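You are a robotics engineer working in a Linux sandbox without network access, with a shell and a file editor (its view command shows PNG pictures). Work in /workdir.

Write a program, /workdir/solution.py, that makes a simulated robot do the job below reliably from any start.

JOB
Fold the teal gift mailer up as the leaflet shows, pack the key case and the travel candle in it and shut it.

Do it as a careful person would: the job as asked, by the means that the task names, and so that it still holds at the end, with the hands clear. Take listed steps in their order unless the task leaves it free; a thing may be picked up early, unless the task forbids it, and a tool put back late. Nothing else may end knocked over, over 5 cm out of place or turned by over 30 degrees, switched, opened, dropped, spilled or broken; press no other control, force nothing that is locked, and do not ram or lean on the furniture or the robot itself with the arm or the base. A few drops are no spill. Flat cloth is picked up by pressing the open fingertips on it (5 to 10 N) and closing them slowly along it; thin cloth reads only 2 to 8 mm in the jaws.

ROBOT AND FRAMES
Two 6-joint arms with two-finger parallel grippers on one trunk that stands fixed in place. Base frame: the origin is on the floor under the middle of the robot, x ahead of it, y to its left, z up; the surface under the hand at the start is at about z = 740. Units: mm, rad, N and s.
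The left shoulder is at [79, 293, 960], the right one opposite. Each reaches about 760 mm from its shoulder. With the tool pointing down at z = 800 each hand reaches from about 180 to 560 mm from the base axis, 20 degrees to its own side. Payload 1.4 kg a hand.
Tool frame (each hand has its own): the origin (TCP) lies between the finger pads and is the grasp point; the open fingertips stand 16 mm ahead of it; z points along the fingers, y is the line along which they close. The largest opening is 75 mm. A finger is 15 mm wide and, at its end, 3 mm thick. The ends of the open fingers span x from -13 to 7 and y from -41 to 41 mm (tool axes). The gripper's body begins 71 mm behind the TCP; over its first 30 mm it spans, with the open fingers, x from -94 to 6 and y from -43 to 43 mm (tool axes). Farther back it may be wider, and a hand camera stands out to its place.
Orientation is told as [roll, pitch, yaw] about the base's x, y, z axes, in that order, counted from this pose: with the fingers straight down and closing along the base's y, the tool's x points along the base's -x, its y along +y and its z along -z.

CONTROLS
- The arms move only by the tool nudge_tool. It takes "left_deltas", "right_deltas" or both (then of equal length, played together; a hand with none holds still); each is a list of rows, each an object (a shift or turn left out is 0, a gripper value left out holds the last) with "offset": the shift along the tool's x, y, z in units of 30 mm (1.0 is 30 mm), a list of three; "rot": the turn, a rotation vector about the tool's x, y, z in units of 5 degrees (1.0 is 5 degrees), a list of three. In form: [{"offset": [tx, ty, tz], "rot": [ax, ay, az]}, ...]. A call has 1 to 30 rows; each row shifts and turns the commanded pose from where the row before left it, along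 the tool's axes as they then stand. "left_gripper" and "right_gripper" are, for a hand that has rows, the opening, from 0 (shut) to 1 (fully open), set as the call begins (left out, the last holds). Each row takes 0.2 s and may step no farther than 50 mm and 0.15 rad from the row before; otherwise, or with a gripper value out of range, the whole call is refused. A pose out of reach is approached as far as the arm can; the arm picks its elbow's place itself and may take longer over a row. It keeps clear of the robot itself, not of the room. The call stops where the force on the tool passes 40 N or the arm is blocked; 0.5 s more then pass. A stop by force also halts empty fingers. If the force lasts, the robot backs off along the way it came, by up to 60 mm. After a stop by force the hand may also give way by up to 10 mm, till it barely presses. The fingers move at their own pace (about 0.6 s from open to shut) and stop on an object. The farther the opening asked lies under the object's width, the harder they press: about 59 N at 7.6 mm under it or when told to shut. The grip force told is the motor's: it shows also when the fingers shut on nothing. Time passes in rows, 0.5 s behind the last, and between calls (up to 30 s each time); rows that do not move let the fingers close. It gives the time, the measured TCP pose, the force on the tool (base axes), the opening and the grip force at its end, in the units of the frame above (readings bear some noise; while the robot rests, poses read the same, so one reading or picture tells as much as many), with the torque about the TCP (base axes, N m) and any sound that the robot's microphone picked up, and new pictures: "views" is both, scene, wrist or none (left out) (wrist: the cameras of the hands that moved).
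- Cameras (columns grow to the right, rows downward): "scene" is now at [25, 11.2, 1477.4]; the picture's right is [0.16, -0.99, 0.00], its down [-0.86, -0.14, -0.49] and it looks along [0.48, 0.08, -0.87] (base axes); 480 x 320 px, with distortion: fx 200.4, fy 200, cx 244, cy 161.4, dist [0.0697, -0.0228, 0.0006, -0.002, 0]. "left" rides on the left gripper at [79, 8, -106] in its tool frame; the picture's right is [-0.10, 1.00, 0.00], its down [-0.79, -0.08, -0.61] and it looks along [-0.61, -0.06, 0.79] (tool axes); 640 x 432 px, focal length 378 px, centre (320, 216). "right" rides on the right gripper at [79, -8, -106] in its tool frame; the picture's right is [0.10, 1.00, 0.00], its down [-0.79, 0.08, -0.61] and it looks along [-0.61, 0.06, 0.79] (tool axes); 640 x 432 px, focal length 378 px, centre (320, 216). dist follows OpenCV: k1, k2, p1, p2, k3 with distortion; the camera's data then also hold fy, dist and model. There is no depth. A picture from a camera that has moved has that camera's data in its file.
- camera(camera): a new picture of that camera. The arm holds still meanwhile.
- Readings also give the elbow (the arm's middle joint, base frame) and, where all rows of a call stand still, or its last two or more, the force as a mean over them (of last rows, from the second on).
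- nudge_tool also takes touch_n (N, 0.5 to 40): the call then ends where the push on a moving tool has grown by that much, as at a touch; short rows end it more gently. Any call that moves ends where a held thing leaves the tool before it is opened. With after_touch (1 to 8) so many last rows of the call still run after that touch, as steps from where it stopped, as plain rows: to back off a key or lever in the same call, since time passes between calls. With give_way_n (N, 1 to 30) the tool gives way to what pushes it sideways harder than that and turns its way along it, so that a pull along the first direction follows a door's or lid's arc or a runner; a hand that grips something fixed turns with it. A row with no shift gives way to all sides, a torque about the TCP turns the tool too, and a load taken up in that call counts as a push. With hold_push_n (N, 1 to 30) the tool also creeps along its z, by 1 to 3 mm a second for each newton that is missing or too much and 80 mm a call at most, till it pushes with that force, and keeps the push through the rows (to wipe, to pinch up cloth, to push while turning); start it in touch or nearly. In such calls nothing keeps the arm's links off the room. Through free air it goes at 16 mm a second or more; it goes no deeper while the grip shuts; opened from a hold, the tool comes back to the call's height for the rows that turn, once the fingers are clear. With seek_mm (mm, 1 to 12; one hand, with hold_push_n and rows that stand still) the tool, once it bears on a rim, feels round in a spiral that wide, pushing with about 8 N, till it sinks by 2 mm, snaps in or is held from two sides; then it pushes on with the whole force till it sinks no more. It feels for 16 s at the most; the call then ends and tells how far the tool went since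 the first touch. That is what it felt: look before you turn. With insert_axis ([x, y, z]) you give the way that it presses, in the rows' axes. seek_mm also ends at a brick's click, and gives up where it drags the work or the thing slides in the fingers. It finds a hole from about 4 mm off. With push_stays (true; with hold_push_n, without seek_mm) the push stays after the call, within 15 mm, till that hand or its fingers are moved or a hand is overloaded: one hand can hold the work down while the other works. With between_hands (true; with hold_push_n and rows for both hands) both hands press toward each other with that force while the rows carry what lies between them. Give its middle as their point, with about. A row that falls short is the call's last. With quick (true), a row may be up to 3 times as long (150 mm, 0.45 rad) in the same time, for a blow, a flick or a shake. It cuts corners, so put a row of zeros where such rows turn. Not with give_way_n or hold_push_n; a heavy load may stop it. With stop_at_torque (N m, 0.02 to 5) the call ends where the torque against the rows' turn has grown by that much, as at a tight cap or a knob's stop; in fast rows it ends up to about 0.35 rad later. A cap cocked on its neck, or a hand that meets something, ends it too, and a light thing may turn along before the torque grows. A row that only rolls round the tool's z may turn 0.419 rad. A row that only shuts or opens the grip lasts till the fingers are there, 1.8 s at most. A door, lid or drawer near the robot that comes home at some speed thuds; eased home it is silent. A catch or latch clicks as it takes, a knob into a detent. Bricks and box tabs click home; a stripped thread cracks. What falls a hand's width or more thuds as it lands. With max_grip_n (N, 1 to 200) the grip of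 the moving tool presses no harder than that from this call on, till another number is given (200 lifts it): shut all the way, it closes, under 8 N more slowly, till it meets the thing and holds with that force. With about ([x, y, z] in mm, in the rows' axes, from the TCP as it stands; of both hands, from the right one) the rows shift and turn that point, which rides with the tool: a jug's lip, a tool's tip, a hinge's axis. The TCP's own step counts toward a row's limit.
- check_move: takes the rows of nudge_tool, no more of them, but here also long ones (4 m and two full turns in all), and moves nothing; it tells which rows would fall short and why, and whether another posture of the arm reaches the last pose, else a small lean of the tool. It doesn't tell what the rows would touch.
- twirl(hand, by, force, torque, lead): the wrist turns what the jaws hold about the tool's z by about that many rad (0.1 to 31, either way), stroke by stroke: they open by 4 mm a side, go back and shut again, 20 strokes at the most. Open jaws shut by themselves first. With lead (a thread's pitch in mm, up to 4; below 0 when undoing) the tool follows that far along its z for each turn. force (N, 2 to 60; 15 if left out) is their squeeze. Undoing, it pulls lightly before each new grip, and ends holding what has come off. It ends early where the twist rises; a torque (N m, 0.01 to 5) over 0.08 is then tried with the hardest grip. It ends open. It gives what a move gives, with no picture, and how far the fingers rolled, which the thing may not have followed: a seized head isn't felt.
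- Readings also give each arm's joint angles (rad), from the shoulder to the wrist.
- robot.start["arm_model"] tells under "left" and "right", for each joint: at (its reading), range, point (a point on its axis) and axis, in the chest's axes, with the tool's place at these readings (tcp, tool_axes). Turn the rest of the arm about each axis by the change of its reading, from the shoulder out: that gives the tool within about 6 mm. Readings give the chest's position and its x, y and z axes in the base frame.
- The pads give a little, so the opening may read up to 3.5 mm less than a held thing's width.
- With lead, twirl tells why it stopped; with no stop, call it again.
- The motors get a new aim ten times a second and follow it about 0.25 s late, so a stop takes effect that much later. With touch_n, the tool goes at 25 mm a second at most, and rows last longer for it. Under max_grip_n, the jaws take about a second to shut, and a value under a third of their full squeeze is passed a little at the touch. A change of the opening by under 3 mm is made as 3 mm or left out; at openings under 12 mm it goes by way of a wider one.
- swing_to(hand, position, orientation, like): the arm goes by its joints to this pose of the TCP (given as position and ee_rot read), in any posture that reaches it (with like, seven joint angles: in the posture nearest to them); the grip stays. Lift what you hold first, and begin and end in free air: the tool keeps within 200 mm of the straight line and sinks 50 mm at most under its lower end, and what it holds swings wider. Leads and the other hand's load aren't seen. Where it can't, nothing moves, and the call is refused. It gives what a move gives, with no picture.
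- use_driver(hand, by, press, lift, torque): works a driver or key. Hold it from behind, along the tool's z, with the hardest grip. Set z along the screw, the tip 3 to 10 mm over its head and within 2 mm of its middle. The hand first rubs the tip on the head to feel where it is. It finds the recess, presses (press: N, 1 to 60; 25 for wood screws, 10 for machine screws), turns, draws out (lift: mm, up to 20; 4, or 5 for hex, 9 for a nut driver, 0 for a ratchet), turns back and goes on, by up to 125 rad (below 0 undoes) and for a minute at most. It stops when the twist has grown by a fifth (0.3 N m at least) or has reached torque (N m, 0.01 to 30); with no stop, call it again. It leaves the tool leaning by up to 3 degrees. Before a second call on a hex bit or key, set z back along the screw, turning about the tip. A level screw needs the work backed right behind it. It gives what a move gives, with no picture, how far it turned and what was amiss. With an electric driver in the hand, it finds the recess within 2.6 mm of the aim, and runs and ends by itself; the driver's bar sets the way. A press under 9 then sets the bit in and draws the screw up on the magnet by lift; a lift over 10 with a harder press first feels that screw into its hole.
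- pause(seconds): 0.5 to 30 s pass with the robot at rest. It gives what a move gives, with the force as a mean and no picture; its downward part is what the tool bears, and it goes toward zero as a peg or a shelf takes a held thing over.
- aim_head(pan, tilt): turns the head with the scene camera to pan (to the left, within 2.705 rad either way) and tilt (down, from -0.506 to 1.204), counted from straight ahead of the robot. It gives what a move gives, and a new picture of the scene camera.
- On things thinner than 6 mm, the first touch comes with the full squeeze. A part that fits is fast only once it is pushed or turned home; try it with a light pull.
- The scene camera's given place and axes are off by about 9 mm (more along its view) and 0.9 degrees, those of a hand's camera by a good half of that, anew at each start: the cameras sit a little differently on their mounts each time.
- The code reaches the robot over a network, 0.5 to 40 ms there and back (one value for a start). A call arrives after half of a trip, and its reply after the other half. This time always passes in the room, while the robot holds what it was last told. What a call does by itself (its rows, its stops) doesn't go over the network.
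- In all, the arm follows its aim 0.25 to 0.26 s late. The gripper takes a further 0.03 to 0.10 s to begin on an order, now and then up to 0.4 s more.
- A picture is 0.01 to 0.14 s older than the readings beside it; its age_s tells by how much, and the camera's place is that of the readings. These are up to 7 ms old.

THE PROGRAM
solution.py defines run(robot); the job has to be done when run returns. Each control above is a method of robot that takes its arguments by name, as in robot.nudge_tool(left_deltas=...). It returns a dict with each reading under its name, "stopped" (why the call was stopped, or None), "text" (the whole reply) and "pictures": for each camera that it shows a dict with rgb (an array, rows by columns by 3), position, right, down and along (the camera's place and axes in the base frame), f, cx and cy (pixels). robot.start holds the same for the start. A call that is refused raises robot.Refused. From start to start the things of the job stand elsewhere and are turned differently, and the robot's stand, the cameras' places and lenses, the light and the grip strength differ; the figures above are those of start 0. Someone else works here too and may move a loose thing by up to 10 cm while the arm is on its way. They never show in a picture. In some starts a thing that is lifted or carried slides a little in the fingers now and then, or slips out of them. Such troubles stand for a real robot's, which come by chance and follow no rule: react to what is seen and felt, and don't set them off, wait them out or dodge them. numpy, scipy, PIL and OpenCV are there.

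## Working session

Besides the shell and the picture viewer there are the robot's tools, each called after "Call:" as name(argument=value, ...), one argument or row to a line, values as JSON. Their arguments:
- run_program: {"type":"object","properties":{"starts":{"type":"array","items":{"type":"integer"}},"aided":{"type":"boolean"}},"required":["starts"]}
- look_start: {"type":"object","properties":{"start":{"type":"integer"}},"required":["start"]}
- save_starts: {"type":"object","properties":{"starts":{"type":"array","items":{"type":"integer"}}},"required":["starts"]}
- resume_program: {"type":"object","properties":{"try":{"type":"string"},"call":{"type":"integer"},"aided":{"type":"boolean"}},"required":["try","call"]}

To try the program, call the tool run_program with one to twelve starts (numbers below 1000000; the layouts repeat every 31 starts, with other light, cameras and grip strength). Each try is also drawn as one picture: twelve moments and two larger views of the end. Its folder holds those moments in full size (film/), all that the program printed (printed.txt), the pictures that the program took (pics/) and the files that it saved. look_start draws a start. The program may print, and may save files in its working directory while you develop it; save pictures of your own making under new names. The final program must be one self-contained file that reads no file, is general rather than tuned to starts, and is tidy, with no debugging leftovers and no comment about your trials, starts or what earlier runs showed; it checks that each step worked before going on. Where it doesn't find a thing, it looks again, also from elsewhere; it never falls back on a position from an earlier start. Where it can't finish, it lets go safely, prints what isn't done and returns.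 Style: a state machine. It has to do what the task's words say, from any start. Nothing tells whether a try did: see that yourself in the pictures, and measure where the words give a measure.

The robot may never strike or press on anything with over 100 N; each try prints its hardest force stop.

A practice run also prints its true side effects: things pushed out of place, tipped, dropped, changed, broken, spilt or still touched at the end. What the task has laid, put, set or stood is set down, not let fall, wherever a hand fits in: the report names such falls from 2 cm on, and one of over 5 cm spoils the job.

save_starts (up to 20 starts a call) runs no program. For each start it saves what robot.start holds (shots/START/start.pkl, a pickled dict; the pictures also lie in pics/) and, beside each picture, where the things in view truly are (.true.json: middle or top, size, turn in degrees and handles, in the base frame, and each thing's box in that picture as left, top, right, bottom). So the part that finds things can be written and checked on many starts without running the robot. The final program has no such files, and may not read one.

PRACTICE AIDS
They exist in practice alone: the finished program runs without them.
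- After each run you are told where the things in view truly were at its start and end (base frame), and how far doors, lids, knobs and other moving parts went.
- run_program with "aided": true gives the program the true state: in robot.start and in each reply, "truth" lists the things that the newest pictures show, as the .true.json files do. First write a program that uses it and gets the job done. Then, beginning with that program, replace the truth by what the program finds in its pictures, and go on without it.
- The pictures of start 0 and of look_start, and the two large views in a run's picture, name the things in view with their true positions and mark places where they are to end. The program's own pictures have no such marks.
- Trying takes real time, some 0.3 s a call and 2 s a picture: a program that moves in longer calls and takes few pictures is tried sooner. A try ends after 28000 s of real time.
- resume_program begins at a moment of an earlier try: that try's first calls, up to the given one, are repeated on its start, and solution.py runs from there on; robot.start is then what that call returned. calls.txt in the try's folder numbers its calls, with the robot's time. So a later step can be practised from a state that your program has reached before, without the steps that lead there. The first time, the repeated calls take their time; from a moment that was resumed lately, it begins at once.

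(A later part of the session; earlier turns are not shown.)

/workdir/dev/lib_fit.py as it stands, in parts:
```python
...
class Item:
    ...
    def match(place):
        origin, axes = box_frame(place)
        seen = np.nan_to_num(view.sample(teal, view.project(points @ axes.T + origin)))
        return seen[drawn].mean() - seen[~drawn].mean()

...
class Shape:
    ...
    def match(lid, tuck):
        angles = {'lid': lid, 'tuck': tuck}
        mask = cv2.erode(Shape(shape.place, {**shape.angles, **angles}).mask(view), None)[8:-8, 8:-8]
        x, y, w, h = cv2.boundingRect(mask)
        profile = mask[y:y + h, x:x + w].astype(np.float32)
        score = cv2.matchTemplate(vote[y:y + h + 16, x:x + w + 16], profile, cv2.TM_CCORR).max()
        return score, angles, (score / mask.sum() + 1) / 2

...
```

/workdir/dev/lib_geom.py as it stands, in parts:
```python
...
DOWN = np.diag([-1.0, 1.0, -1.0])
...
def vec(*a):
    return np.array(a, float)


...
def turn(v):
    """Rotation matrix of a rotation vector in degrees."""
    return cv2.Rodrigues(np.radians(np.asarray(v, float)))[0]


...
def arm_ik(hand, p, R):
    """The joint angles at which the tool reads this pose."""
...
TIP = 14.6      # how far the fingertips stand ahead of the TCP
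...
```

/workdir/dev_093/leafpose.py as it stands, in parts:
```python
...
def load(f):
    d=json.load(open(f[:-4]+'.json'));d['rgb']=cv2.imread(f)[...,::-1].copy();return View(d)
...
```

```bash
cd /workdir && cat > /tmp/w4.py <<'E'
# stops of a run: rows around the stop, joints, reply
exec(open('/workdir/dev/dry.py').read())
import glob
np.set_printoptions(precision=2,suppress=True,linewidth=190)
def rowsof(e,h):
    rows=e['kw'].get(h+'_deltas');p,R=e['arms'][h]['sent'];out=[(p,R)]
    for r in rows[::-1]:
        R=R@turn(vec(*r['rot'])*5).T;p=p-R@vec(*r['offset'])*30;out.append((p,R))
    return out[::-1]
tip=lambda g:g[0]+TIP*g[1][:,2]
for d in sys.argv[1:]:
  for f in sorted(glob.glob(f'/workdir/runs/{d}*/log.pkl')):
    L,P=pickle.load(open(f,'rb'))
    for i,e in enumerate(L):
        why=e['reply'].get('stopped') or ''
        if e['name']!='nudge_tool' or 'measured' not in why: continue
        h=re.search(r'\((\w+) hand',why)[1];k=int(re.search(r'row (\d+)',why)[1]);W=rowsof(e,h);r=e['reply']
        print('=====',f[14:25],e['n'],why[:110],'| rows',len(W)-1,'time',L[i-1]['reply'].get('time'),r['time'])
        for m in range(max(0,k-7),min(len(W),k+2)): print('  ',m,tip(W[m]).round(1),arm_ik(h,*W[m]))
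        rd=vec(*r[h+'_position']),Rotation.from_euler('xyz',r[h+'_ee_rot']).as_matrix()@DOWN
        print('   read',tip(rd).round(1),arm_ik(h,*rd),'force',r[h+'_contact_force'],'joints',r[h+'_joint angles'])
        print('   ',[l for l in r['text'].split('\n') if not re.match(r'(left|right)_|chest|head|time|(left|right) joints',l)])
E
python3 /tmp/w4.py 094
```

```text
===== 094_start31 167 stopped in row 3 (left hand): the held thing left the tool; the commanded pose is now the measured one | rows 3 time 374.9 376.5
   0 [420.3  60.2 770.4] [0.66 0.54 2.05 0.03 1.89 0.69]
   1 [427.3  59.  787.8] [0.65 0.5  2.06 0.02 1.89 0.68]
   2 [429.5  61.8 790.9] [0.64 0.49 2.07 0.01 1.88 0.68]
   3 [429.5  61.8 790.9] [0.64 0.49 2.07 0.01 1.88 0.68]
   read [420.2  66.  777.3] [0.65 0.51 2.07 0.04 1.9  0.69] force [0.4, -0.5, -0.5] joints [0.649, 0.513, 0.0, 2.07, 0.035, 1.899, 0.693]
    ['stopped in row 3 (left hand): the held thing left the tool; the commanded pose is now the measured one']
===== 094_start31 170 stopped in row 2 (left hand): the held thing left the tool; the commanded pose is now the measured one | rows 4 time 379.1 380.8
   0 [419.8  66.8 772.7] [0.7  0.57 1.99 0.13 2.01 0.67]
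   1 [416.1  69.3 768.6] [0.7  0.58 1.98 0.15 2.02 0.67]
   2 [412.5  71.8 764.7] [0.71 0.59 1.97 0.18 2.03 0.68]
   3 [408.9  74.1 760.8] [0.71 0.6  1.97 0.2  2.04 0.68]
   read [421.2  67.7 775.9] [0.69 0.56 1.98 0.15 2.01 0.69] force [0.3, 0.1, 0.7] joints [0.693, 0.562, 0.0, 1.979, 0.152, 2.016, 0.688]
    ['stopped in row 2 (left hand): the held thing left the tool; the commanded pose is now the measured one']
===== 094_start31 176 stopped in row 1 (left hand): the held thing left the tool; the commanded pose is now the measured one | rows 6 time 387.4 388.4
   0 [393.3  83.2 750.6] [0.71 0.62 1.97 0.26 2.01 0.68]
   1 [384.7  88.9 737.3] [0.72 0.66 1.95 0.28 2.04 0.68]
   2 [383.9  87.8 736.5] [0.73 0.67 1.94 0.3  2.05 0.68]
   read [417.2  70.2 765.3] [0.71 0.61 1.95 0.19 2.05 0.69] force [-0.3, 1.2, 0.4] joints [0.712, 0.607, 0.0, 1.946, 0.194, 2.054, 0.695]
    ['stopped in row 1 (left hand): the held thing left the tool; the commanded pose is now the measured one']
===== 094_start31 221 stopped in row 3 (right hand): the held thing left the tool; the commanded pose is now the measured one | rows 3 time 464.9 466.4
   0 [411.4 -70.6 761.5] [0.65 0.57 2.02 0.1  1.86 0.49]
   1 [417.4 -69.6 775.7] [0.64 0.53 2.03 0.09 1.85 0.48]
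   2 [419.2 -72.5 778.5] [0.64 0.52 2.04 0.09 1.85 0.47]
   3 [419.2 -72.5 778.5] [0.64 0.52 2.04 0.09 1.85 0.47]
   read [412.2 -74.2 767.2] [0.64 0.55 2.02 0.11 1.86 0.49] force [0.6, 0.2, -0.6] joints [0.644, 0.546, 0.0, 2.025, 0.113, 1.857, 0.49]
    ['stopped in row 3 (right hand): the held thing left the tool; the commanded pose is now the measured one']
===== 094_start33 169 stopped in row 3 (left hand): the held thing left the tool; the commanded pose is now the measured one | rows 3 time 384.7 386.1
   0 [413.7  70.6 763. ] [0.63 0.56 2.03 0.1  1.84 0.62]
   1 [420.   69.8 777.7] [0.62 0.52 2.04 0.09 1.84 0.61]
   2 [422.   72.6 780.5] [0.62 0.51 2.04 0.08 1.84 0.61]
   3 [422.   72.6 780.5] [0.62 0.51 2.04 0.08 1.84 0.61]
   read [416.3  75.8 770.5] [0.62 0.53 2.03 0.11 1.85 0.62] force [-1.1, 0.4, -0.9] joints [0.62, 0.534, 0.0, 2.032, 0.113, 1.847, 0.621]
    ['stopped in row 3 (left hand): the held thing left the tool; the commanded pose is now the measured one']
===== 094_start33 217 stopped in row 3 (right hand): the held thing left the tool; the commanded pose is now the measured one | rows 3 time 466.7 468.2
   0 [416.6 -71.1 762.1] [0.65 0.57 2.01 0.11 1.89 0.63]
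   1 [423.1 -69.9 778. ] [0.64 0.53 2.02 0.1  1.88 0.62]
   2 [424.8 -72.8 780.8] [0.63 0.52 2.03 0.1  1.88 0.61]
   3 [424.8 -72.8 780.8] [0.63 0.52 2.03 0.1  1.88 0.61]
   read [417.9 -76.1 768.6] [0.64 0.55 2.03 0.11 1.9  0.63] force [-0.5, 0.8, -0.3] joints [0.637, 0.546, 0.0, 2.026, 0.106, 1.894, 0.625]
    ['stopped in row 3 (right hand): the held thing left the tool; the commanded pose is now the measured one']
===== 094_start33 220 stopped in row 4 (right hand): the held thing left the tool; the commanded pose is now the measured one | rows 4 time 471.2 473.5
   0 [420.3 -74.1 768.9] [0.68 0.6  1.93 0.22 2.   0.61]
   1 [416.9 -76.4 765.3] [0.69 0.61 1.92 0.24 2.01 0.61]
   2 [413.6 -78.5 761.8] [0.69 0.62 1.91 0.26 2.02 0.61]
   3 [410.3 -80.4 758.4] [0.7  0.64 1.9  0.28 2.03 0.62]
   4 [407.2 -82.2 755.1] [0.7  0.65 1.89 0.3  2.03 0.62]
   read [419.2 -77.7 769.8] [0.69 0.61 1.89 0.28 2.03 0.63] force [0.6, -0.7, 0.8] joints [0.688, 0.613, 0.0, 1.894, 0.279, 2.026, 0.632]
    ['stopped in row 4 (right hand): the held thing left the tool; the commanded pose is now the measured one']
===== 094_start33 223 stopped in row 3 (right hand): the arm was blocked; the commanded pose is now the measured one | rows 3 time 475.4 477.6
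   0 [398.3 -86.7 745.5] [0.72 0.69 1.87 0.36 2.05 0.62]
   1 [396.6 -87.6 743.4] [0.72 0.7  1.86 0.37 2.06 0.63]
   2 [394.9 -88.3 741.2] [0.72 0.71 1.85 0.39 2.07 0.63]
   3 [393.2 -89.  739.1] [0.73 0.72 1.83 0.4  2.08 0.64]
   read [422.9 -72.6 773. ] [0.71 0.65 1.82 0.35 2.08 0.68] force [-2.5, -5.6, 4.5] joints [0.71, 0.648, 0.0, 1.82, 0.356, 2.08, 0.677]
    ['stops so far: 1', 'stopped in row 3 (right hand): the arm was blocked; the commanded pose is now the measured one']
===== 094_start33 367 stopped in row 3 (left hand): the held thing left the tool; the commanded pose is now the measured one | rows 9 time 698.3 700.0
   0 [364.5  40.5 805.1] [ 0.8   0.63  2.77 -1.43  1.56 -1.13]
   1 [365.9  37.6 812.7] [ 0.76  0.52  2.76 -1.3   1.47 -1.07]
   2 [364.6  37.2 813.8] [ 0.73  0.45  2.75 -1.17  1.4  -1.03]
   3 [362.5  37.3 814.3] [ 0.7   0.4   2.73 -1.06  1.33 -0.99]
   4 [360.3  37.5 814.9] [ 0.66  0.35  2.71 -0.94  1.26 -0.96]
   read [369.9  29.4 829.9] [ 0.71  0.42  2.74 -1.17  1.35 -1.02] force [0.5, -0.9, 0.0] joints [0.71, 0.421, 0.0, 2.737, -1.173, 1.351, -1.018]
    ['stops so far: 1', 'stopped in row 3 (left hand): the held thing left the tool; the commanded pose is now the measured one']
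===== 094_start34 178 stopped in row 3 (left hand): the held thing left the tool; the commanded pose is now the measured one | rows 3 time 387.3 388.7
   0 [411.6  74.  762. ] [0.64 0.55 2.04 0.09 1.84 0.53]
   1 [418.9  72.6 778.7] [0.63 0.51 2.05 0.08 1.84 0.52]
   2 [420.8  75.5 781.5] [0.62 0.5  2.06 0.07 1.83 0.51]
   3 [420.8  75.5 781.5] [0.62 0.5  2.06 0.07 1.83 0.51]
   read [411.7  78.9 768.2] [0.62 0.53 2.06 0.08 1.84 0.53] force [0.2, -0.5, -0.6] joints [0.625, 0.525, 0.0, 2.059, 0.086, 1.836, 0.529]
    ['stopped in row 3 (left hand): the held thing left the tool; the commanded pose is now the measured one']
===== 094_start34 181 stopped in row 4 (left hand): the held thing left the tool; the commanded pose is now the measured one | rows 4 time 391.1 393.1
   0 [413.2  80.5 766.3] [0.67 0.58 1.97 0.19 1.95 0.51]
   1 [409.8  82.9 762.8] [0.68 0.59 1.97 0.21 1.97 0.51]
   2 [406.5  85.1 759.4] [0.68 0.6  1.96 0.23 1.98 0.51]
   3 [403.2  87.2 756.2] [0.69 0.61 1.95 0.25 1.98 0.51]
   4 [400.1  89.2 753. ] [0.69 0.63 1.94 0.27 1.99 0.51]
   read [411.5  81.5 764.5] [0.68 0.6  1.94 0.24 1.98 0.53] force [-0.1, -0.5, 0.6] joints [0.681, 0.599, 0.0, 1.939, 0.239, 1.977, 0.527]
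    ['stopped in row 4 (left hand): the held thing left the tool; the commanded pose is now the measured one']
===== 094_start34 225 stopped in row 3 (right hand): the held thing left the tool; the commanded pose is now the measured one | rows 3 time 465.8 467.4
   0 [410.  -75.7 755.7] [0.63 0.59 1.99 0.16 1.84 0.61]
   1 [417.3 -73.8 773. ] [0.62 0.54 2.   0.16 1.83 0.6 ]
   2 [419.1 -76.6 775.7] [0.61 0.53 2.01 0.15 1.83 0.59]
   3 [419.1 -76.6 775.7] [0.61 0.53 2.01 0.15 1.83 0.59]
   read [411.1 -79.2 762.3] [0.61 0.56 2.01 0.15 1.83 0.61] force [-0.1, 1.3, -0.9] joints [0.614, 0.56, 0.0, 2.009, 0.154, 1.831, 0.609]
    ['stopped in row 3 (right hand): the held thing left the tool; the commanded pose is now the measured one']
===== 094_start37 52 stopped in row 20 (left hand): the force on the tool passed its limit at 40 N (the readings are from after the | rows 21 time 69.6 74.1
   13 [508.3  77.9 725.7] [0.43 0.88 1.61 0.19 1.61 0.51]
   14 [518.8  74.1 724.9] [0.43 0.91 1.54 0.23 1.6  0.5 ]
   15 [529.3  70.2 724.1] [0.42 0.95 1.46 0.26 1.6  0.5 ]
   16 [539.1  65.2 723.1] [0.42 0.99 1.38 0.3  1.59 0.5 ]
   17 [548.9  60.2 722.2] [0.42 1.04 1.3  0.35 1.59 0.5 ]
   18 [557.4  52.8 721.1] [0.43 1.08 1.21 0.39 1.59 0.5 ]
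   19 [565.9  45.3 720. ] [0.43 1.13 1.11 0.44 1.59 0.51]
   20 [572.9  35.5 718.9] [0.44 1.19 1.   0.49 1.59 0.52]
   21 [581.2  28.  717.7] [0.45 1.25 0.88 0.56 1.59 0.52]
   read [561.   43.1 748.7] [0.43 1.02 1.23 0.38 1.56 0.52] force [0.4, 0.4, 0.0] joints [0.431, 1.021, 0.0, 1.232, 0.384, 1.56, 0.515]
    ['stops so far: 1, the hardest at 40 N', 'stopped in row 20 (left hand): the force on the tool passed its limit at 40 N (the readings are from after the stop); the commanded pose is now the measured one']
===== 094_start37 184 stopped in row 3 (left hand): the held thing left the tool; the commanded pose is now the measured one | rows 3 time 407.3 408.8
   0 [414.1  70.3 758.9] [0.64 0.58 2.   0.12 1.85 0.58]
   1 [421.   69.  774.9] [0.63 0.54 2.01 0.11 1.85 0.58]
   2 [423.1  71.9 777.7] [0.62 0.53 2.02 0.1  1.85 0.57]
   3 [423.1  71.9 777.7] [0.62 0.53 2.02 0.1  1.85 0.57]
   read [419.3  75.2 770.6] [0.62 0.54 2.02 0.11 1.86 0.58] force [-1.0, 0.3, 0.2] joints [0.625, 0.543, 0.0, 2.016, 0.115, 1.855, 0.581]
    ['stops so far: 1, the hardest at 40 N', 'stopped in row 3 (left hand): the held thing left the tool; the commanded pose is now the measured one']
===== 094_start37 230 stopped in row 3 (right hand): the held thing left the tool; the commanded pose is now the measured one | rows 3 time 487.3 489.1
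   0 [410.9 -86.5 753.5] [0.64 0.6  1.98 0.19 1.91 0.58]
   1 [417.7 -84.7 769.9] [0.63 0.56 1.99 0.18 1.91 0.57]
   2 [419.2 -87.7 772.4] [0.62 0.54 2.   0.17 1.9  0.57]
   3 [419.2 -87.7 772.4] [0.62 0.54 2.   0.17 1.9  0.57]
   read [413.5 -91.1 761. ] [0.63 0.57 2.   0.17 1.92 0.58] force [-0.4, -0.2, -0.2] joints [0.63, 0.572, 0.0, 2.002, 0.169, 1.92, 0.581]
    ['stops so far: 1, the hardest at 40 N', 'stopped in row 3 (right hand): the held thing left the tool; the commanded pose is now the measured one']
===== 094_start38 175 stopped in row 1 (left hand): the held thing left the tool; the commanded pose is now the measured one | rows 3 time 381.9 382.9
   0 [397.1  87.2 751.6] [0.72 0.64 1.93 0.28 2.06 0.57]
   1 [395.2  88.3 749.4] [0.73 0.65 1.93 0.3  2.06 0.57]
   2 [393.3  89.2 747.1] [0.73 0.66 1.92 0.31 2.07 0.57]
   read [417.4  75.2 776.1] [0.72 0.59 1.92 0.25 2.07 0.58] force [0.0, 0.1, 0.4] joints [0.717, 0.592, 0.0, 1.92, 0.248, 2.073, 0.585]
    ['stopped in row 1 (left hand): the held thing left the tool; the commanded pose is now the measured one']
===== 094_start43 180 stopped in row 3 (left hand): the held thing left the tool; the commanded pose is now the measured one | rows 3 time 388.3 389.7
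   0 [416.8  83.5 756.5] [0.62 0.6  1.98 0.16 1.87 0.54]
   1 [423.7  82.5 771.9] [0.61 0.55 1.99 0.15 1.87 0.54]
   2 [425.5  85.4 774.6] [0.61 0.54 2.   0.14 1.87 0.53]
   3 [425.5  85.4 774.6] [0.61 0.54 2.   0.14 1.87 0.53]
   read [419.2  86.  765.4] [0.61 0.57 1.98 0.17 1.87 0.55] force [-0.3, 0.0, 0.5] joints [0.614, 0.569, 0.0, 1.984, 0.171, 1.873, 0.548]
    ['stopped in row 3 (left hand): the held thing left the tool; the commanded pose is now the measured one']
===== 094_start43 185 stopped in row 1 (left hand): the held thing left the tool; the commanded pose is now the measured one | rows 3 time 395.1 396.1
   0 [401.2  98.4 744.5] [0.69 0.7  1.85 0.38 2.05 0.53]
   1 [399.6  99.2 742.6] [0.7  0.71 1.84 0.4  2.06 0.53]
   2 [398.   99.8 740.7] [0.7  0.72 1.83 0.41 2.06 0.53]
   read [421.4  90.8 766.9] [0.69 0.65 1.84 0.35 2.07 0.54] force [0.1, 0.4, -0.3] joints [0.686, 0.654, 0.0, 1.84, 0.349, 2.073, 0.541]
    ['stopped in row 1 (left hand): the held thing left the tool; the commanded pose is now the measured one']
===== 094_start43 226 stopped in row 3 (right hand): the held thing left the tool; the commanded pose is now the measured one | rows 3 time 467.5 469.0
   0 [407.8 -67.5 764.3] [0.67 0.55 2.05 0.09 1.9  0.66]
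   1 [413.9 -66.4 779.1] [0.66 0.5  2.06 0.08 1.89 0.65]
   2 [415.6 -69.2 782. ] [0.65 0.49 2.07 0.07 1.89 0.64]
   3 [415.6 -69.2 782. ] [0.65 0.49 2.07 0.07 1.89 0.64]
   read [409.5 -71.8 770.9] [0.66 0.52 2.07 0.08 1.9  0.65] force [-1.2, -0.2, -0.2] joints [0.656, 0.52, 0.0, 2.066, 0.082, 1.895, 0.653]
    ['stopped in row 3 (right hand): the held thing left the tool; the commanded pose is now the measured one']
===== 094_start43 230 stopped in row 2 (right hand): the held thing left the tool; the commanded pose is now the measured one | rows 3 time 473.3 475.1
   0 [396.  -81.  756.6] [0.72 0.62 1.93 0.3  2.04 0.66]
   1 [392.9 -82.8 753.4] [0.73 0.64 1.92 0.32 2.05 0.66]
   2 [389.9 -84.5 750.3] [0.73 0.65 1.91 0.34 2.05 0.66]
   3 [387.  -85.9 747.2] [0.74 0.67 1.9  0.36 2.06 0.66]
   read [404.9 -74.2 764.8] [0.72 0.62 1.91 0.29 2.05 0.67] force [0.6, -0.6, -0.8] joints [0.726, 0.616, 0.0, 1.911, 0.295, 2.054, 0.675]
    ['stopped in row 2 (right hand): the held thing left the tool; the commanded pose is now the measured one']
===== 094_start44 161 stopped in row 3 (left hand): the held thing left the tool; the commanded pose is now the measured one | rows 3 time 360.6 362.1
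   0 [409.   75.1 761.3] [0.64 0.55 2.04 0.11 1.87 0.62]
   1 [414.2  75.  772.8] [0.63 0.52 2.05 0.1  1.87 0.62]
   2 [416.   77.9 775.6] [0.63 0.51 2.06 0.09 1.87 0.61]
   3 [416.   77.9 775.6] [0.63 0.51 2.06 0.09 1.87 0.61]
   read [411.4  75.6 768.6] [0.63 0.53 2.05 0.11 1.86 0.62] force [-0.2, -0.2, -0.3] joints [0.632, 0.531, 0.0, 2.046, 0.106, 1.857, 0.623]
    ['stopped in row 3 (left hand): the held thing left the tool; the commanded pose is now the measured one']
===== 094_start44 166 stopped in row 1 (left hand): the held thing left the tool; the commanded pose is now the measured one | rows 3 time 367.2 368.2
   0 [392.4  88.7 747.4] [0.72 0.67 1.89 0.35 2.04 0.62]
   1 [390.7  89.6 745.3] [0.72 0.68 1.88 0.37 2.05 0.62]
   2 [389.   90.3 743.3] [0.73 0.69 1.87 0.38 2.06 0.63]
   read [411.4  81.4 768.6] [0.71 0.62 1.88 0.33 2.07 0.63] force [-0.9, 0.6, 1.2] joints [0.71, 0.625, 0.0, 1.88, 0.33, 2.07, 0.632]
    ['stopped in row 1 (left hand): the held thing left the tool; the commanded pose is now the measured one']
===== 094_start44 208 stopped in row 3 (right hand): the held thing left the tool; the commanded pose is now the measured one | rows 3 time 439.2 440.7
   0 [408.3 -75.1 759.2] [0.65 0.57 2.02 0.13 1.87 0.59]
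   1 [414.7 -73.9 774.2] [0.64 0.53 2.03 0.13 1.87 0.58]
   2 [416.4 -76.7 776.9] [0.63 0.51 2.04 0.12 1.86 0.57]
   3 [416.4 -76.7 776.9] [0.63 0.51 2.04 0.12 1.86 0.57]
   read [411.5 -79.3 765.6] [0.63 0.55 2.03 0.13 1.87 0.59] force [0.2, 0.0, -0.8] joints [0.634, 0.546, 0.0, 2.03, 0.126, 1.871, 0.585]
    ['stopped in row 3 (right hand): the held thing left the tool; the commanded pose is now the measured one']
===== 094_start44 215 stopped in row 7 (right hand): the held thing left the tool; the commanded pose is now the measured one | rows 7 time 448.4 450.9
   0 [394.8 -85.8 742. ] [0.74 0.75 1.78 0.46 2.09 0.62]
   1 [389.1 -91.9 745.5] [0.73 0.71 1.83 0.44 2.07 0.61]
   2 [389.4 -94.  745.5] [0.72 0.7  1.85 0.43 2.05 0.6 ]
   3 [388.5 -94.2 745.4] [0.71 0.69 1.86 0.41 2.04 0.6 ]
   4 [387.7 -94.5 745.3] [0.71 0.68 1.88 0.4  2.02 0.59]
   5 [386.8 -94.8 745.2] [0.7  0.67 1.89 0.38 2.01 0.59]
   6 [385.8 -95.  745. ] [0.7  0.66 1.91 0.37 2.   0.58]
   7 [384.9 -95.2 744.8] [0.69 0.65 1.92 0.35 1.98 0.58]
   read [410.6 -84.  758. ] [0.69 0.64 1.9  0.29 2.03 0.59] force [0.8, -0.3, 1.1] joints [0.693, 0.639, 0.0, 1.897, 0.291, 2.03, 0.588]
    ['heard: click', 'stopped in row 7 (right hand): the held thing left the tool; the commanded pose is now the measured one']
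===== 094_start45 163 stopped in row 3 (left hand): the held thing left the tool; the commanded pose is now the measured one | rows 3 time 366.3 367.7
   0 [408.2  70.2 761.4] [0.66 0.56 2.03 0.11 1.89 0.6 ]
   1 [414.9  68.8 777.2] [0.66 0.52 2.04 0.1  1.89 0.59]
   2 [416.8  71.6 780. ] [0.65 0.51 2.05 0.09 1.89 0.58]
   3 [416.8  71.6 780. ] [0.65 0.51 2.05 0.09 1.89 0.58]
   read [412.7  70.8 770.1] [0.66 0.54 2.04 0.1  1.89 0.6 ] force [0.6, -0.1, -0.5] joints [0.654, 0.538, 0.0, 2.035, 0.103, 1.89, 0.599]
    ['stopped in row 3 (left hand): the held thing left the tool; the commanded pose is now the measured one']
===== 094_start45 170 stopped in row 7 (left hand): the held thing left the tool; the commanded pose is now the measured one | rows 7 time 375.3 377.5
   0 [392.5  86.2 743.5] [0.76 0.74 1.8  0.44 2.12 0.61]
   1 [389.1  88.4 747.6] [0.75 0.69 1.85 0.41 2.09 0.61]
   2 [389.   89.8 747.5] [0.74 0.68 1.87 0.39 2.08 0.6 ]
   3 [388.1  90.  747.3] [0.73 0.68 1.88 0.38 2.06 0.6 ]
   4 [387.1  90.2 747.1] [0.73 0.67 1.9  0.37 2.05 0.6 ]
   5 [386.2  90.5 746.9] [0.72 0.66 1.91 0.35 2.03 0.59]
   6 [385.2  90.7 746.7] [0.72 0.65 1.92 0.34 2.02 0.59]
   7 [384.2  91.  746.5] [0.71 0.64 1.94 0.33 2.   0.59]
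   read [410.8  75.2 759.7] [0.71 0.63 1.91 0.26 2.04 0.6 ] force [0.1, -0.8, 0.2] joints [0.714, 0.634, 0.0, 1.909, 0.257, 2.04, 0.604]
    ['heard: click', 'stopped in row 7 (left hand): the held thing left the tool; the commanded pose is now the measured one']
===== 094_start45 215 stopped in row 3 (right hand): the held thing left the tool; the commanded pose is now the measured one | rows 3 time 450.1 451.9
   0 [407.5 -84.2 757.9] [0.63 0.56 2.04 0.12 1.86 0.54]
   1 [412.  -84.5 767.5] [0.62 0.53 2.05 0.11 1.85 0.53]
   2 [413.8 -87.3 770.2] [0.61 0.52 2.06 0.1  1.85 0.52]
   3 [413.8 -87.3 770.2] [0.61 0.52 2.06 0.1  1.85 0.52]
   read [410.9 -86.1 765. ] [0.62 0.54 2.05 0.11 1.86 0.54] force [-0.9, 0.6, 0.1] joints [0.618, 0.536, 0.0, 2.049, 0.113, 1.855, 0.538]
    ['stopped in row 3 (right hand): the held thing left the tool; the commanded pose is now the measured one']
===== 094_start66 241 stopped in row 3 (right hand): the held thing left the tool; the commanded pose is now the measured one | rows 3 time 491.4 492.7
   0 [395.4 -93.  746.6] [0.61 0.6  1.99 0.24 1.83 0.61]
   1 [402.3 -91.7 761.5] [0.6  0.56 2.   0.23 1.83 0.6 ]
   2 [403.7 -94.5 763.8] [0.59 0.55 2.01 0.23 1.82 0.59]
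   3 [403.7 -94.5 763.8] [0.59 0.55 2.01 0.23 1.82 0.59]
   read [397.8 -95.2 755.3] [0.6  0.57 2.   0.25 1.82 0.6 ] force [0.1, -0.3, -0.2] joints [0.595, 0.572, 0.0, 1.995, 0.246, 1.817, 0.599]
    ['stopped in row 3 (right hand): the held thing left the tool; the commanded pose is now the measured one']
===== 094_start66 246 stopped in row 2 (right hand): the held thing left the tool; the commanded pose is now the measured one | rows 3 time 497.9 499.0
   0 [ 382.7 -106.1  737.3] [0.68 0.71 1.85 0.45 2.   0.6 ]
   1 [ 381.5 -106.7  735.7] [0.69 0.72 1.84 0.46 2.01 0.6 ]
   2 [ 380.4 -107.2  734.1] [0.69 0.73 1.83 0.48 2.02 0.6 ]
   3 [ 379.3 -107.6  732.4] [0.7  0.74 1.82 0.49 2.03 0.61]
   read [ 400.6 -102.9  756.6] [0.68 0.67 1.84 0.44 2.05 0.6 ] force [-0.2, -0.1, 0.3] joints [0.679, 0.67, 0.0, 1.838, 0.442, 2.047, 0.606]
    ['heard: click', 'stopped in row 2 (right hand): the held thing left the tool; the commanded pose is now the measured one']
===== 094_start66 384 stopped in row 12 (right hand): the arm was blocked; the commanded pose is now the measured one | rows 12 time 705.8 709.2
   5 [ 466.8 -108.7  798.8] [ 0.14  1.25  0.8   1.32  0.67 -0.34]
   6 [ 465.7 -112.8  799.7] [ 0.13  1.18  0.92  1.23  0.69 -0.3 ]
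   7 [ 459.9 -122.   802.7] [ 0.12  1.07  1.1   1.11  0.72 -0.24]
   8 [ 454.  -131.3  805.8] [ 0.11  0.98  1.24  1.    0.76 -0.18]
   9 [ 448.2 -140.6  809. ] [ 0.09  0.9   1.37  0.92  0.79 -0.13]
   10 [ 442.4 -149.9  812.2] [ 0.08  0.82  1.48  0.84  0.83 -0.09]
   11 [ 436.6 -159.3  815.5] [ 0.07  0.75  1.57  0.78  0.87 -0.04]
   12 [ 430.9 -168.7  818.8] [ 0.05  0.68  1.66  0.72  0.91 -0.  ]
   read [ 419.3 -165.8  805.9] [ 0.06  0.7   1.69  0.71  0.91 -0.01] force [-3.8, 0.7, 0.1] joints [0.063, 0.7, 0.0, 1.688, 0.712, 0.906, -0.014]
    ['stops so far: 1', 'stopped in row 12 (right hand): the arm was blocked; the commanded pose is now the measured one']
===== 094_start66 410 stopped in row 14 (right hand): the arm was blocked; the commanded pose is now the measured one | rows 14 time 749.1 752.9
   7 [ 391.2 -195.4  948. ] [ 0.04  0.6   1.25  1.48  0.98 -0.26]
   8 [ 376.8 -235.2  950.6] [-0.04  0.49  1.38  1.44  1.07 -0.27]
   9 [ 355.6 -271.4  957.2] [-0.11  0.41  1.45  1.47  1.15 -0.29]
   10 [ 339.3 -307.6  962.1] [-0.19  0.35  1.5   1.48  1.24 -0.32]
   11 [ 327.8 -343.8  964.1] [-0.28  0.28  1.55  1.45  1.32 -0.35]
   12 [ 312.4 -379.2  968.8] [-0.36  0.24  1.57  1.45  1.39 -0.39]
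   13 [ 295.1 -417.7  977.8] [-0.47  0.22  1.55  1.47  1.46 -0.45]
   14 [ 282.7 -461.9  983.7] [-0.58  0.21  1.53  1.45  1.53 -0.51]
   read [ 284.1 -460.6  974. ] [-0.58  0.19  1.58  1.4   1.52 -0.5 ] force [-2.7, 2.9, -3.7] joints [-0.576, 0.192, 0.0, 1.583, 1.4, 1.524, -0.504]
    ['stops so far: 2', 'stopped in row 14 (right hand): the arm was blocked; the commanded pose is now the measured one']
===== 094_start66 411 stopped in row 3 (right hand): the arm was blocked; the commanded pose is now the measured one | rows 3 time 752.9 754.6
   0 [ 284.1 -460.6  974. ] [-0.58  0.19  1.58  1.4   1.52 -0.5 ]
   1 [ 306.5 -436.9  972.5] [-0.47  0.24  1.53  1.42  1.53 -0.4 ]
   2 [ 327.  -414.2  972.6] [-0.38  0.3   1.47  1.44  1.54 -0.31]
   3 [ 347.8 -391.1  972.7] [-0.3   0.36  1.39  1.48  1.53 -0.23]
   read [ 338.9 -389.   972. ] [-0.3   0.34  1.41  1.48  1.53 -0.24] force [-4.5, 1.5, -4.4] joints [-0.298, 0.344, 0.0, 1.415, 1.484, 1.529, -0.241]
    ['stops so far: 3', 'stopped in row 3 (right hand): the arm was blocked; the commanded pose is now the measured one']
===== 094_start70 225 stopped in row 3 (left hand): the held thing left the tool; the commanded pose is now the measured one | rows 3 time 428.9 430.4
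   0 [405.6  70.4 758.9] [0.64 0.56 2.04 0.1  1.83 0.59]
   1 [411.5  69.7 772.2] [0.63 0.52 2.05 0.09 1.83 0.58]
   2 [413.4  72.4 774.9] [0.63 0.51 2.06 0.08 1.83 0.57]
   3 [413.4  72.4 774.9] [0.63 0.51 2.06 0.08 1.83 0.57]
   read [409.3  74.7 767.6] [0.63 0.53 2.05 0.1  1.83 0.58] force [-0.6, -0.5, 0.9] joints [0.63, 0.529, 0.0, 2.053, 0.098, 1.834, 0.585]
    ['stopped in row 3 (left hand): the held thing left the tool; the commanded pose is now the measured one']
===== 094_start70 228 stopped in row 4 (left hand): the held thing left the tool; the commanded pose is now the measured one | rows 4 time 433.0 435.4
   0 [408.5  78.6 763.3] [0.67 0.58 1.97 0.2  1.95 0.57]
   1 [405.1  81.  759.9] [0.68 0.59 1.96 0.23 1.96 0.57]
   2 [401.9  83.3 756.6] [0.68 0.61 1.96 0.25 1.97 0.57]
   3 [398.7  85.4 753.5] [0.69 0.62 1.95 0.27 1.98 0.58]
   4 [395.7  87.4 750.4] [0.69 0.63 1.94 0.29 1.99 0.58]
   read [410.6  75.  768.5] [0.69 0.59 1.93 0.26 1.98 0.61] force [0.7, 0.1, 1.2] joints [0.688, 0.59, 0.0, 1.93, 0.257, 1.977, 0.606]
    ['stopped in row 4 (left hand): the held thing left the tool; the commanded pose is now the measured one']
===== 094_start70 277 stopped in row 1 (right hand): the held thing left the tool; the commanded pose is now the measured one | rows 3 time 516.3 517.3
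   0 [387.2 -92.6 751. ] [0.74 0.63 1.95 0.3  2.08 0.6 ]
   1 [385.4 -93.4 749. ] [0.74 0.64 1.94 0.32 2.08 0.61]
   2 [383.7 -94.1 746.9] [0.75 0.65 1.93 0.34 2.09 0.61]
   read [406.9 -82.3 773.6] [0.74 0.59 1.93 0.29 2.12 0.62] force [0.1, 0.7, -0.1] joints [0.737, 0.592, 0.0, 1.932, 0.286, 2.115, 0.621]
    ['stopped in row 1 (right hand): the held thing left the tool; the commanded pose is now the measured one']
===== 094_start71 184 stopped in row 3 (left hand): the held thing left the tool; the commanded pose is now the measured one | rows 3 time 405.1 406.8
   0 [407.2  79.9 756.6] [0.63 0.57 2.02 0.14 1.84 0.58]
   1 [413.8  79.  770.9] [0.62 0.53 2.03 0.13 1.84 0.57]
   2 [415.6  81.8 773.5] [0.61 0.52 2.04 0.12 1.83 0.56]
   3 [415.6  81.8 773.5] [0.61 0.52 2.04 0.12 1.83 0.56]
   read [413.8  81.2 764.9] [0.61 0.55 2.02 0.13 1.83 0.57] force [0.7, -0.6, -0.2] joints [0.611, 0.548, 0.0, 2.025, 0.127, 1.833, 0.572]
    ['stopped in row 3 (left hand): the held thing left the tool; the commanded pose is now the measured one']
===== 094_start71 223 stopped in row 11 (right hand): the force on the tool passed its limit at 40 N (the readings are from after th | rows 11 time None 474.3
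   4 [ 374.7 -238.3  856.7] [-0.11  0.12  2.27  0.38  1.07  0.23]
   5 [ 380.8 -244.8  856. ] [-0.2   0.17  2.28  0.32  0.92  0.21]
   6 [ 380.1 -244.5  824.5] [-0.2   0.25  2.34  0.18  0.92  0.21]
   7 [ 379.4 -244.1  793. ] [-0.19  0.36  2.37  0.04  0.92  0.21]
   8 [ 378.7 -243.8  761.5] [-0.19  0.47  2.4  -0.1   0.92  0.21]
   9 [ 379.3 -231.   756.5] [-0.14  0.48  2.41 -0.15  0.97  0.28]
   10 [ 380.2 -218.5  754. ] [-0.09  0.48  2.43 -0.2   0.99  0.33]
   11 [ 381.1 -205.9  751.5] [-0.05  0.49  2.44 -0.25  1.01  0.37]
   read [ 382.9 -220.3  755.7] [-0.1   0.48  2.43 -0.21  0.99  0.32] force [-0.3, -0.9, 0.9] joints [-0.096, 0.478, 0.0, 2.428, -0.213, 0.991, 0.319]
    ['stops so far: 1, the hardest at 40 N', 'stopped in row 11 (right hand): the force on the tool passed its limit at 40 N (the readings are from after the stop); the commanded pose is now the measured one']
===== 094_start71 249 stopped in row 1 (right hand): the held thing left the tool; the commanded pose is now the measured one | rows 3 time 517.0 518.1
   0 [407.7 -92.2 751.9] [0.69 0.7  1.81 0.42 2.07 0.67]
   1 [405.1 -93.3 749.1] [0.7  0.71 1.8  0.44 2.08 0.67]
   2 [402.7 -94.3 746.4] [0.7  0.72 1.79 0.45 2.08 0.67]
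   read [415.9 -89.9 761.9] [0.69 0.68 1.8  0.42 2.08 0.68] force [0.3, -0.4, -0.2] joints [0.689, 0.679, 0.0, 1.806, 0.415, 2.082, 0.677]
    ['stops so far: 1, the hardest at 40 N', 'stopped in row 1 (right hand): the held thing left the tool; the commanded pose is now the measured one']
===== 094_start78 175 stopped in row 3 (left hand): the held thing left the tool; the commanded pose is now the measured one | rows 3 time 390.9 392.5
   0 [418.8  76.1 759.1] [0.63 0.59 1.98 0.13 1.86 0.52]
   1 [426.   74.7 775.8] [0.62 0.54 1.99 0.12 1.85 0.51]
   2 [428.   77.6 778.5] [0.61 0.53 2.   0.12 1.85 0.5 ]
   3 [428.   77.6 778.5] [0.61 0.53 2.   0.12 1.85 0.5 ]
   read [420.9  80.8 767.8] [0.62 0.56 2.   0.14 1.86 0.52] force [-1.0, 0.4, 0.6] joints [0.618, 0.56, 0.0, 1.997, 0.136, 1.859, 0.515]
    ['stopped in row 3 (left hand): the held thing left the tool; the commanded pose is now the measured one']
===== 094_start78 180 stopped in row 1 (left hand): the held thing left the tool; the commanded pose is now the measured one | rows 3 time 397.7 398.8
   0 [401.4  94.6 744. ] [0.7  0.7  1.86 0.36 2.04 0.5 ]
   1 [399.7  95.5 742. ] [0.7  0.71 1.85 0.37 2.05 0.51]
   2 [398.   96.3 740. ] [0.71 0.72 1.84 0.39 2.05 0.51]
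   read [423.6  86.4 768.2] [0.69 0.65 1.84 0.33 2.07 0.52] force [-1.0, 0.8, 0.4] joints [0.693, 0.654, 0.0, 1.834, 0.337, 2.072, 0.517]
    ['stopped in row 1 (left hand): the held thing left the tool; the commanded pose is now the measured one']
===== 094_start78 225 stopped in row 3 (right hand): the held thing left the tool; the commanded pose is now the measured one | rows 3 time 472.7 474.1
   0 [411.6 -69.4 758.5] [0.65 0.58 2.   0.13 1.87 0.6 ]
   1 [418.5 -67.7 775.2] [0.64 0.54 2.01 0.13 1.87 0.59]
   2 [420.2 -70.5 778. ] [0.64 0.53 2.02 0.12 1.86 0.58]
   3 [420.2 -70.5 778. ] [0.64 0.53 2.02 0.12 1.86 0.58]
   read [415.4 -71.9 768.2] [0.64 0.55 2.01 0.13 1.87 0.6 ] force [1.2, 0.3, 0.6] joints [0.642, 0.553, 0.0, 2.005, 0.133, 1.873, 0.597]
    ['stopped in row 3 (right hand): the held thing left the tool; the commanded pose is now the measured one']
```

```bash
cd /workdir && sed -i "s/if e\['name'\]!='nudge_tool' or 'measured' not in why: continue/if e['name']!='nudge_tool' or 'measured' not in why or 'left the tool' in why: continue/" /tmp/w4.py && cat > /tmp/w5.py <<'E'
exec(open('/workdir/dev/dry.py').read())
np.set_printoptions(precision=3,suppress=True,linewidth=190)
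L,P=pickle.load(open(f'/workdir/runs/{sys.argv[1]}/log.pkl','rb'));h=sys.argv[2];lo,hi=map(int,sys.argv[3:5])
tip=lambda g:g[0]+TIP*g[1][:,2]
for e in L:
    r=e['reply']
    if h+'_position' not in r or not lo<=e['n']<=hi or e['name']=='camera':continue
    a=e['arms'][h];rd=vec(*r[h+'_position']),Rotation.from_euler('xyz',r[h+'_ee_rot']).as_matrix()@DOWN
    if a['goal'][2].any() : continue
    if h+'_deltas' in e['kw'] or len(sys.argv)>5: print(e['n'],round(r['time']),e['name'][:5],len(e['kw'].get(h+'_deltas',[])),tip(rd).round(),'off',(tip(rd)-tip(a['sent'])).round(),'dq',arm_ik(h,*rd)-arm_ik(h,*a['sent']),r[h+'_contact_force'],(r['stopped'] or '')[30:60])
E
python3 /tmp/w5.py 094_start66 right 0 14;echo; python3 /tmp/w5.py 094_start66 right 325 440; awk '/== .* shut/{f=1} f' runs/094_start66/trace.txt | cut -c1-110 | grep -v " down \| beak "
```

```text
1 3 nudge 11 [ 276. -491.  980.] off [-1.  2.  0.] dq [ 0.007 -0.012  0.015 -0.008  0.012  0.013] [-1.9, 1.9, -1.6] 
3 6 nudge 5 [ 380. -329.  890.] off [-3. -1.  1.] dq [-0.003 -0.012  0.013  0.    -0.002 -0.006] [-2.8, -0.6, 0.5] 
6 7 nudge 6 [ 276. -492.  981.] off [-2.  0. -3.] dq [ 0.001 -0.001  0.014 -0.009  0.007  0.01 ] [0.4, 0.8, -1.7] 
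8 11 nudge 15 [ 276. -492.  981.] off [-2.  0. -3.] dq [ 0.001 -0.001  0.014 -0.009  0.008  0.01 ] [-0.4, 0.7, -1.0] 
10 13 nudge 6 [ 276. -492.  981.] off [-1.  0. -3.] dq [ 0.    -0.002  0.015 -0.01   0.007  0.009] [-0.6, 0.9, -1.7] 
12 16 nudge 12 [ 276. -492.  981.] off [-1. -0. -3.] dq [ 0.    -0.002  0.014 -0.01   0.007  0.009] [-0.4, 1.1, -1.7] 

325 606 nudge 1 [407. -97. 769.] off [-3.  2.  3.] dq [ 0.011 -0.011  0.005  0.007  0.01   0.01 ] [-1.3, -0.3, 2.5] 
326 607 nudge 2 [378. -93. 816.] off [ 2.  2. -1.] dq [-0.004  0.007 -0.012  0.005 -0.015 -0.009] [3.7, 1.3, -3.1] 
327 609 nudge 8 [ 355. -224.  865.] off [-4.  1.  1.] dq [ 0.01  -0.01   0.007  0.008  0.011  0.009] [-5.6, 1.0, -1.3] 
333 619 nudge 16 [ 493. -105.  834.] off [-2.  0. -4.] dq [-0.001  0.014 -0.004  0.008 -0.008 -0.009] [-2.4, -0.3, -0.3] 
340 632 nudge 9 [ 416. -142.  845.] off [4. 4. 1.] dq [ 0.007  0.012 -0.013 -0.007  0.005  0.003] [3.6, 2.0, -2.6] 
344 638 nudge 9 [ 363. -228.  863.] off [-3.  1. -1.] dq [ 0.008 -0.002  0.005  0.004  0.007  0.003] [-4.4, -0.1, -1.2] 
346 640 nudge 9 [407. -98. 768.] off [-6. -1. -1.] dq [ 0.01  -0.01   0.008  0.022  0.009  0.009] [-3.5, -2.3, 1.0] 
347 642 nudge 3 [409. -96. 768.] off [-4.  0. -1.] dq [ 0.007 -0.007  0.004  0.017 -0.     0.008] [-2.3, -2.9, 1.2] 
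360 674 nudge 13 [388. -77. 770.] off [-2. -2.  1.] dq [-0.005 -0.014  0.015 -0.005 -0.012 -0.006] [-1.1, -2.8, -1.2] 
361 674 nudge 1 [388. -77. 769.] off [-2. -2.  1.] dq [-0.005 -0.014  0.016 -0.005 -0.012 -0.006] [-1.6, -2.4, 0.4] 
362 675 nudge 1 [388. -76. 769.] off [-2. -1.  1.] dq [-0.002 -0.009  0.009 -0.001 -0.01  -0.006] [-1.5, -2.5, 1.3] 
363 676 nudge 2 [362. -74. 817.] off [ 2.  3. -1.] dq [-0.005  0.012 -0.013  0.001 -0.014 -0.007] [2.9, 2.3, -3.0] 
364 678 nudge 8 [ 342. -207.  863.] off [-3.  0. -1.] dq [ 0.006 -0.005  0.008  0.003  0.009  0.01 ] [-6.5, 0.4, -2.1] 
366 682 nudge 15 [ 344. -254.  876.] off [ 2. -0.  4.] dq [ 0.008 -0.009 -0.014  0.01   0.013  0.012] [1.4, -0.3, 1.6] 
368 687 nudge 19 [ 458. -100.  781.] off [-5. -3. -7.] dq [-0.003  0.03  -0.024  0.03   0.01   0.007] [10.9, 0.2, -1.4] 
376 696 nudge 4 [462. -88. 778.] off [ -5.  -3. -10.] dq [-0.001  0.036 -0.03   0.029  0.012 -0.012] [5.1, -0.5, -2.1] 
377 697 nudge 4 [467. -61. 775.] off [  2. -10. -10.] dq [-0.018  0.025 -0.016  0.011  0.015 -0.015] [2.8, -2.4, -1.1] 
378 698 nudge 4 [461. -19. 789.] off [-1. -3. -7.] dq [-0.002  0.013 -0.001  0.003  0.013 -0.005] [-4.2, -1.0, -0.6] 
379 700 nudge 4 [458.  -4. 791.] off [-2. -2. -5.] dq [-0.001  0.012 -0.008  0.012  0.009 -0.007] [-1.0, -0.9, -0.7] 
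380 701 nudge 4 [458.  -4. 791.] off [-2. -2. -5.] dq [-0.001  0.012 -0.008  0.012  0.009 -0.006] [-1.5, -1.8, 0.3] 
381 702 nudge 4 [458.  -4. 791.] off [-2. -2. -5.] dq [-0.001  0.012 -0.006  0.011  0.009 -0.006] [-1.6, -1.5, 0.1] 
382 704 nudge 3 [458.  -4. 791.] off [-2. -2. -5.] dq [-0.001  0.012 -0.006  0.011  0.009 -0.006] [-1.8, -1.6, 0.6] 
384 709 nudge 12 [ 419. -166.  806.] off [-12.   3. -13.] dq [ 0.009  0.024  0.025 -0.009 -0.005 -0.011] [-3.8, 0.7, 0.1] : the arm was blocked; the com
385 710 nudge 2 [ 425. -165.  807.] off [ 2.  1. -4.] dq [ 0.001  0.017 -0.012 -0.003 -0.005 -0.005] [-0.7, 0.2, -1.5] 
386 712 nudge 7 [ 423. -202.  876.] off [ 4.  1. -4.] dq [ 0.006  0.012 -0.009 -0.012  0.013  0.011] [-3.8, 1.8, -2.5] 
391 722 nudge 9 [ 282. -457.  980.] off [ 3.  2. -5.] dq [-0.002 -0.002  0.019 -0.024 -0.023  0.005] [-2.2, 2.7, -3.2] 
394 726 nudge 14 [ 342. -247.  876.] off [ 2. -4.  3.] dq [-0.006 -0.009 -0.01   0.008  0.01   0.008] [0.5, -0.6, 1.8] 
396 732 nudge 22 [452.  10. 800.] off [6. 1. 4.] dq [-0.003 -0.    -0.021 -0.002  0.002 -0.002] [8.5, 0.9, -0.8] 
404 739 nudge 4 [450.  10. 798.] off [4. 0. 2.] dq [-0.002 -0.003 -0.004 -0.008  0.001 -0.002] [7.0, 1.8, -0.2] 
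407 743 nudge 2 [449.  10. 798.] off [3. 0. 2.] dq [-0.002 -0.002 -0.006 -0.007  0.001 -0.001] [5.6, 1.2, -0.4] 
408 745 nudge 6 [457. -41. 836.] off [ -8.  -0. -17.] dq [ 0.005  0.07  -0.056  0.049  0.007  0.005] [0.5, 1.2, -2.3] 
410 753 nudge 14 [ 284. -461.  974.] off [  1.   1. -10.] dq [-0.001 -0.013  0.051 -0.051 -0.009  0.008] [-2.7, 2.9, -3.7] : the arm was blocked; the com
411 755 nudge 3 [ 339. -389.  972.] off [-9.  2. -1.] dq [-0.002 -0.015  0.029  0.009 -0.002 -0.011] [-4.5, 1.5, -4.4]  the arm was blocked; the comm
413 758 nudge 14 [ 334. -250.  878.] off [11. -6.  5.] dq [-0.004 -0.003 -0.032 -0.003  0.015  0.003] [2.7, -2.3, 1.0] 
415 764 nudge 20 [450.  -4. 795.] off [10. -5.  0.] dq [-0.013  0.035 -0.083  0.054  0.016 -0.027] [-1.7, -0.6, -0.7] 
423 771 nudge 4 [449.  -2. 796.] off [11. -8.  1.] dq [-0.018  0.035 -0.086  0.063  0.015 -0.031] [0.7, -0.6, -0.8] 
424 772 nudge 2 [450.  -2. 795.] off [11. -7.  1.] dq [-0.018  0.036 -0.088  0.063  0.015 -0.03 ] [-6.3, -1.0, 0.6] 
425 773 nudge 2 [450.  -2. 796.] off [11. -7.  1.] dq [-0.018  0.034 -0.085  0.06   0.015 -0.03 ] [0.1, -0.2, -0.4] 
426 774 nudge 2 [450.  -2. 796.] off [11. -7.  1.] dq [-0.018  0.034 -0.085  0.06   0.015 -0.03 ] [0.7, 0.1, -0.3] 
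427 775 nudge 2 [450.  -2. 796.] off [11. -7.  1.] dq [-0.018  0.034 -0.085  0.06   0.015 -0.03 ] [0.9, 0.1, 0.4] 
428 776 nudge 2 [450.  -2. 796.] off [11. -7.  1.] dq [-0.018  0.034 -0.085  0.058  0.015 -0.03 ] [1.5, -0.1, -0.2] 
429 777 nudge 2 [450.  -2. 796.] off [11. -7.  1.] dq [-0.018  0.035 -0.087  0.06   0.015 -0.03 ] [0.4, 0.1, -0.8] 
431 782 nudge 11 [ 417. -164.  817.] off [ 6. -2. -1.] dq [-0.003  0.02  -0.032  0.016  0.003 -0.015] [5.8, -0.6, -2.3] 
435 800 nudge 17 [ 285. -459.  986.] off [7. 1. 1.] dq [ 0.005  0.008 -0.017 -0.005 -0.013  0.011] [0.7, -0.1, -1.8] 
437 804 nudge 14 [ 336. -248.  879.] off [11. -7.  6.] dq [-0.009 -0.011 -0.028 -0.005  0.013  0.01 ] [0.4, -1.5, 1.1] 
439 808 nudge 14 [ 286. -459.  982.] off [6. 0. 6.] dq [ 0.007 -0.007 -0.023  0.002 -0.012 -0.009] [-6.4, 2.9, -3.0] 
== 367 shut
371 689s over tuck [ 12.3   8.7 199.9] fr=90 ba=90 tu=55 tL=94 iL=86 beL=89 wL=93 oR=90 tR=93 iR=87 wR=95 | [3
383 706s tuck let go [-15.2  13.8  88.8] fr=90 ba=91 li=58 tu=127 tL=94 iL=86 beL=90 wL=93 oR=90 tR=92 iR=87 w
FAIL 384 stopped in row 12 (right hand): the arm was blocked; the commanded pose is now the measured one
== 392 shut
393 723s fit [384.2  26.9 -86.8] 0.95 136 103 tL=94 wL=93 | [381.  27. -87.] 
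395 726s side view {'lid': 36, 'tuck': 80} 0.95 fr=90 li=32 tu=81 tL=94 iL=86 wL=93 oR=90 tR=92 iR=87 wR=95 | 
399 734s over tuck [-59.7  10.4 131. ] fr=90 li=32 tu=81 tL=94 iL=86 wL=93 oR=90 tR=92 iR=87 wR=95 | [378.3  2
FAIL 404 the tuck flap does not give way to the fingers
attempt 410 stopped in row 14 (right hand): the arm was blocked; the commanded pose is now the measured one
attempt 411 stopped in row 3 (right hand): the arm was blocked; the commanded pose is now the measured one
== 411 shut
412 755s fit [377.2  24.5 -88.8] 0.95 144 66 li=32 tu=81 tL=94 wL=93 oR=90 tR=92 iR=87 wR=95 | [374.   24.6 -9
414 758s side view {'lid': 33, 'tuck': 80} 0.94 fr=90 li=32 tu=81 tL=94 iL=86 wL=93 oR=90 tR=92 iR=87 wR=95 | 
418 766s over tuck [-55.7   9.5 138.5] fr=90 li=32 tu=81 tL=94 iL=86 wL=93 oR=90 tR=92 iR=87 wR=95 | [373.7  2
430 779s tuck let go [-20.7  16.6  79.2] fr=89 li=75 tu=101 tL=93 iL=86 wL=93 oR=90 tR=92 iR=87 wR=95 | [378.2
432 784s shut [-26.3  14.8  56.9] fr=89 li=91 tu=88 tL=93 iL=86 wL=93 oR=90 tR=92 iR=87 wR=95 | [378.2  25.7 -
433 795s pressed [-26.3  14.8  56.9] fr=89 li=91 tu=88 tL=93 iL=86 wL=93 oR=90 tR=92 iR=87 wR=95 | [378.2  25.
436 800s fit [381.6  26.1 -89.2] 0.96 110 oL=90 tL=93 | [378.   25.9 -90. ] 
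438 804s side view {'lid': 88, 'tuck': 91} 0.91 fr=89 ba=91 li=91 oL=90 tL=93 iL=86 oR=90 tR=92 iR=87 | [378.2
```

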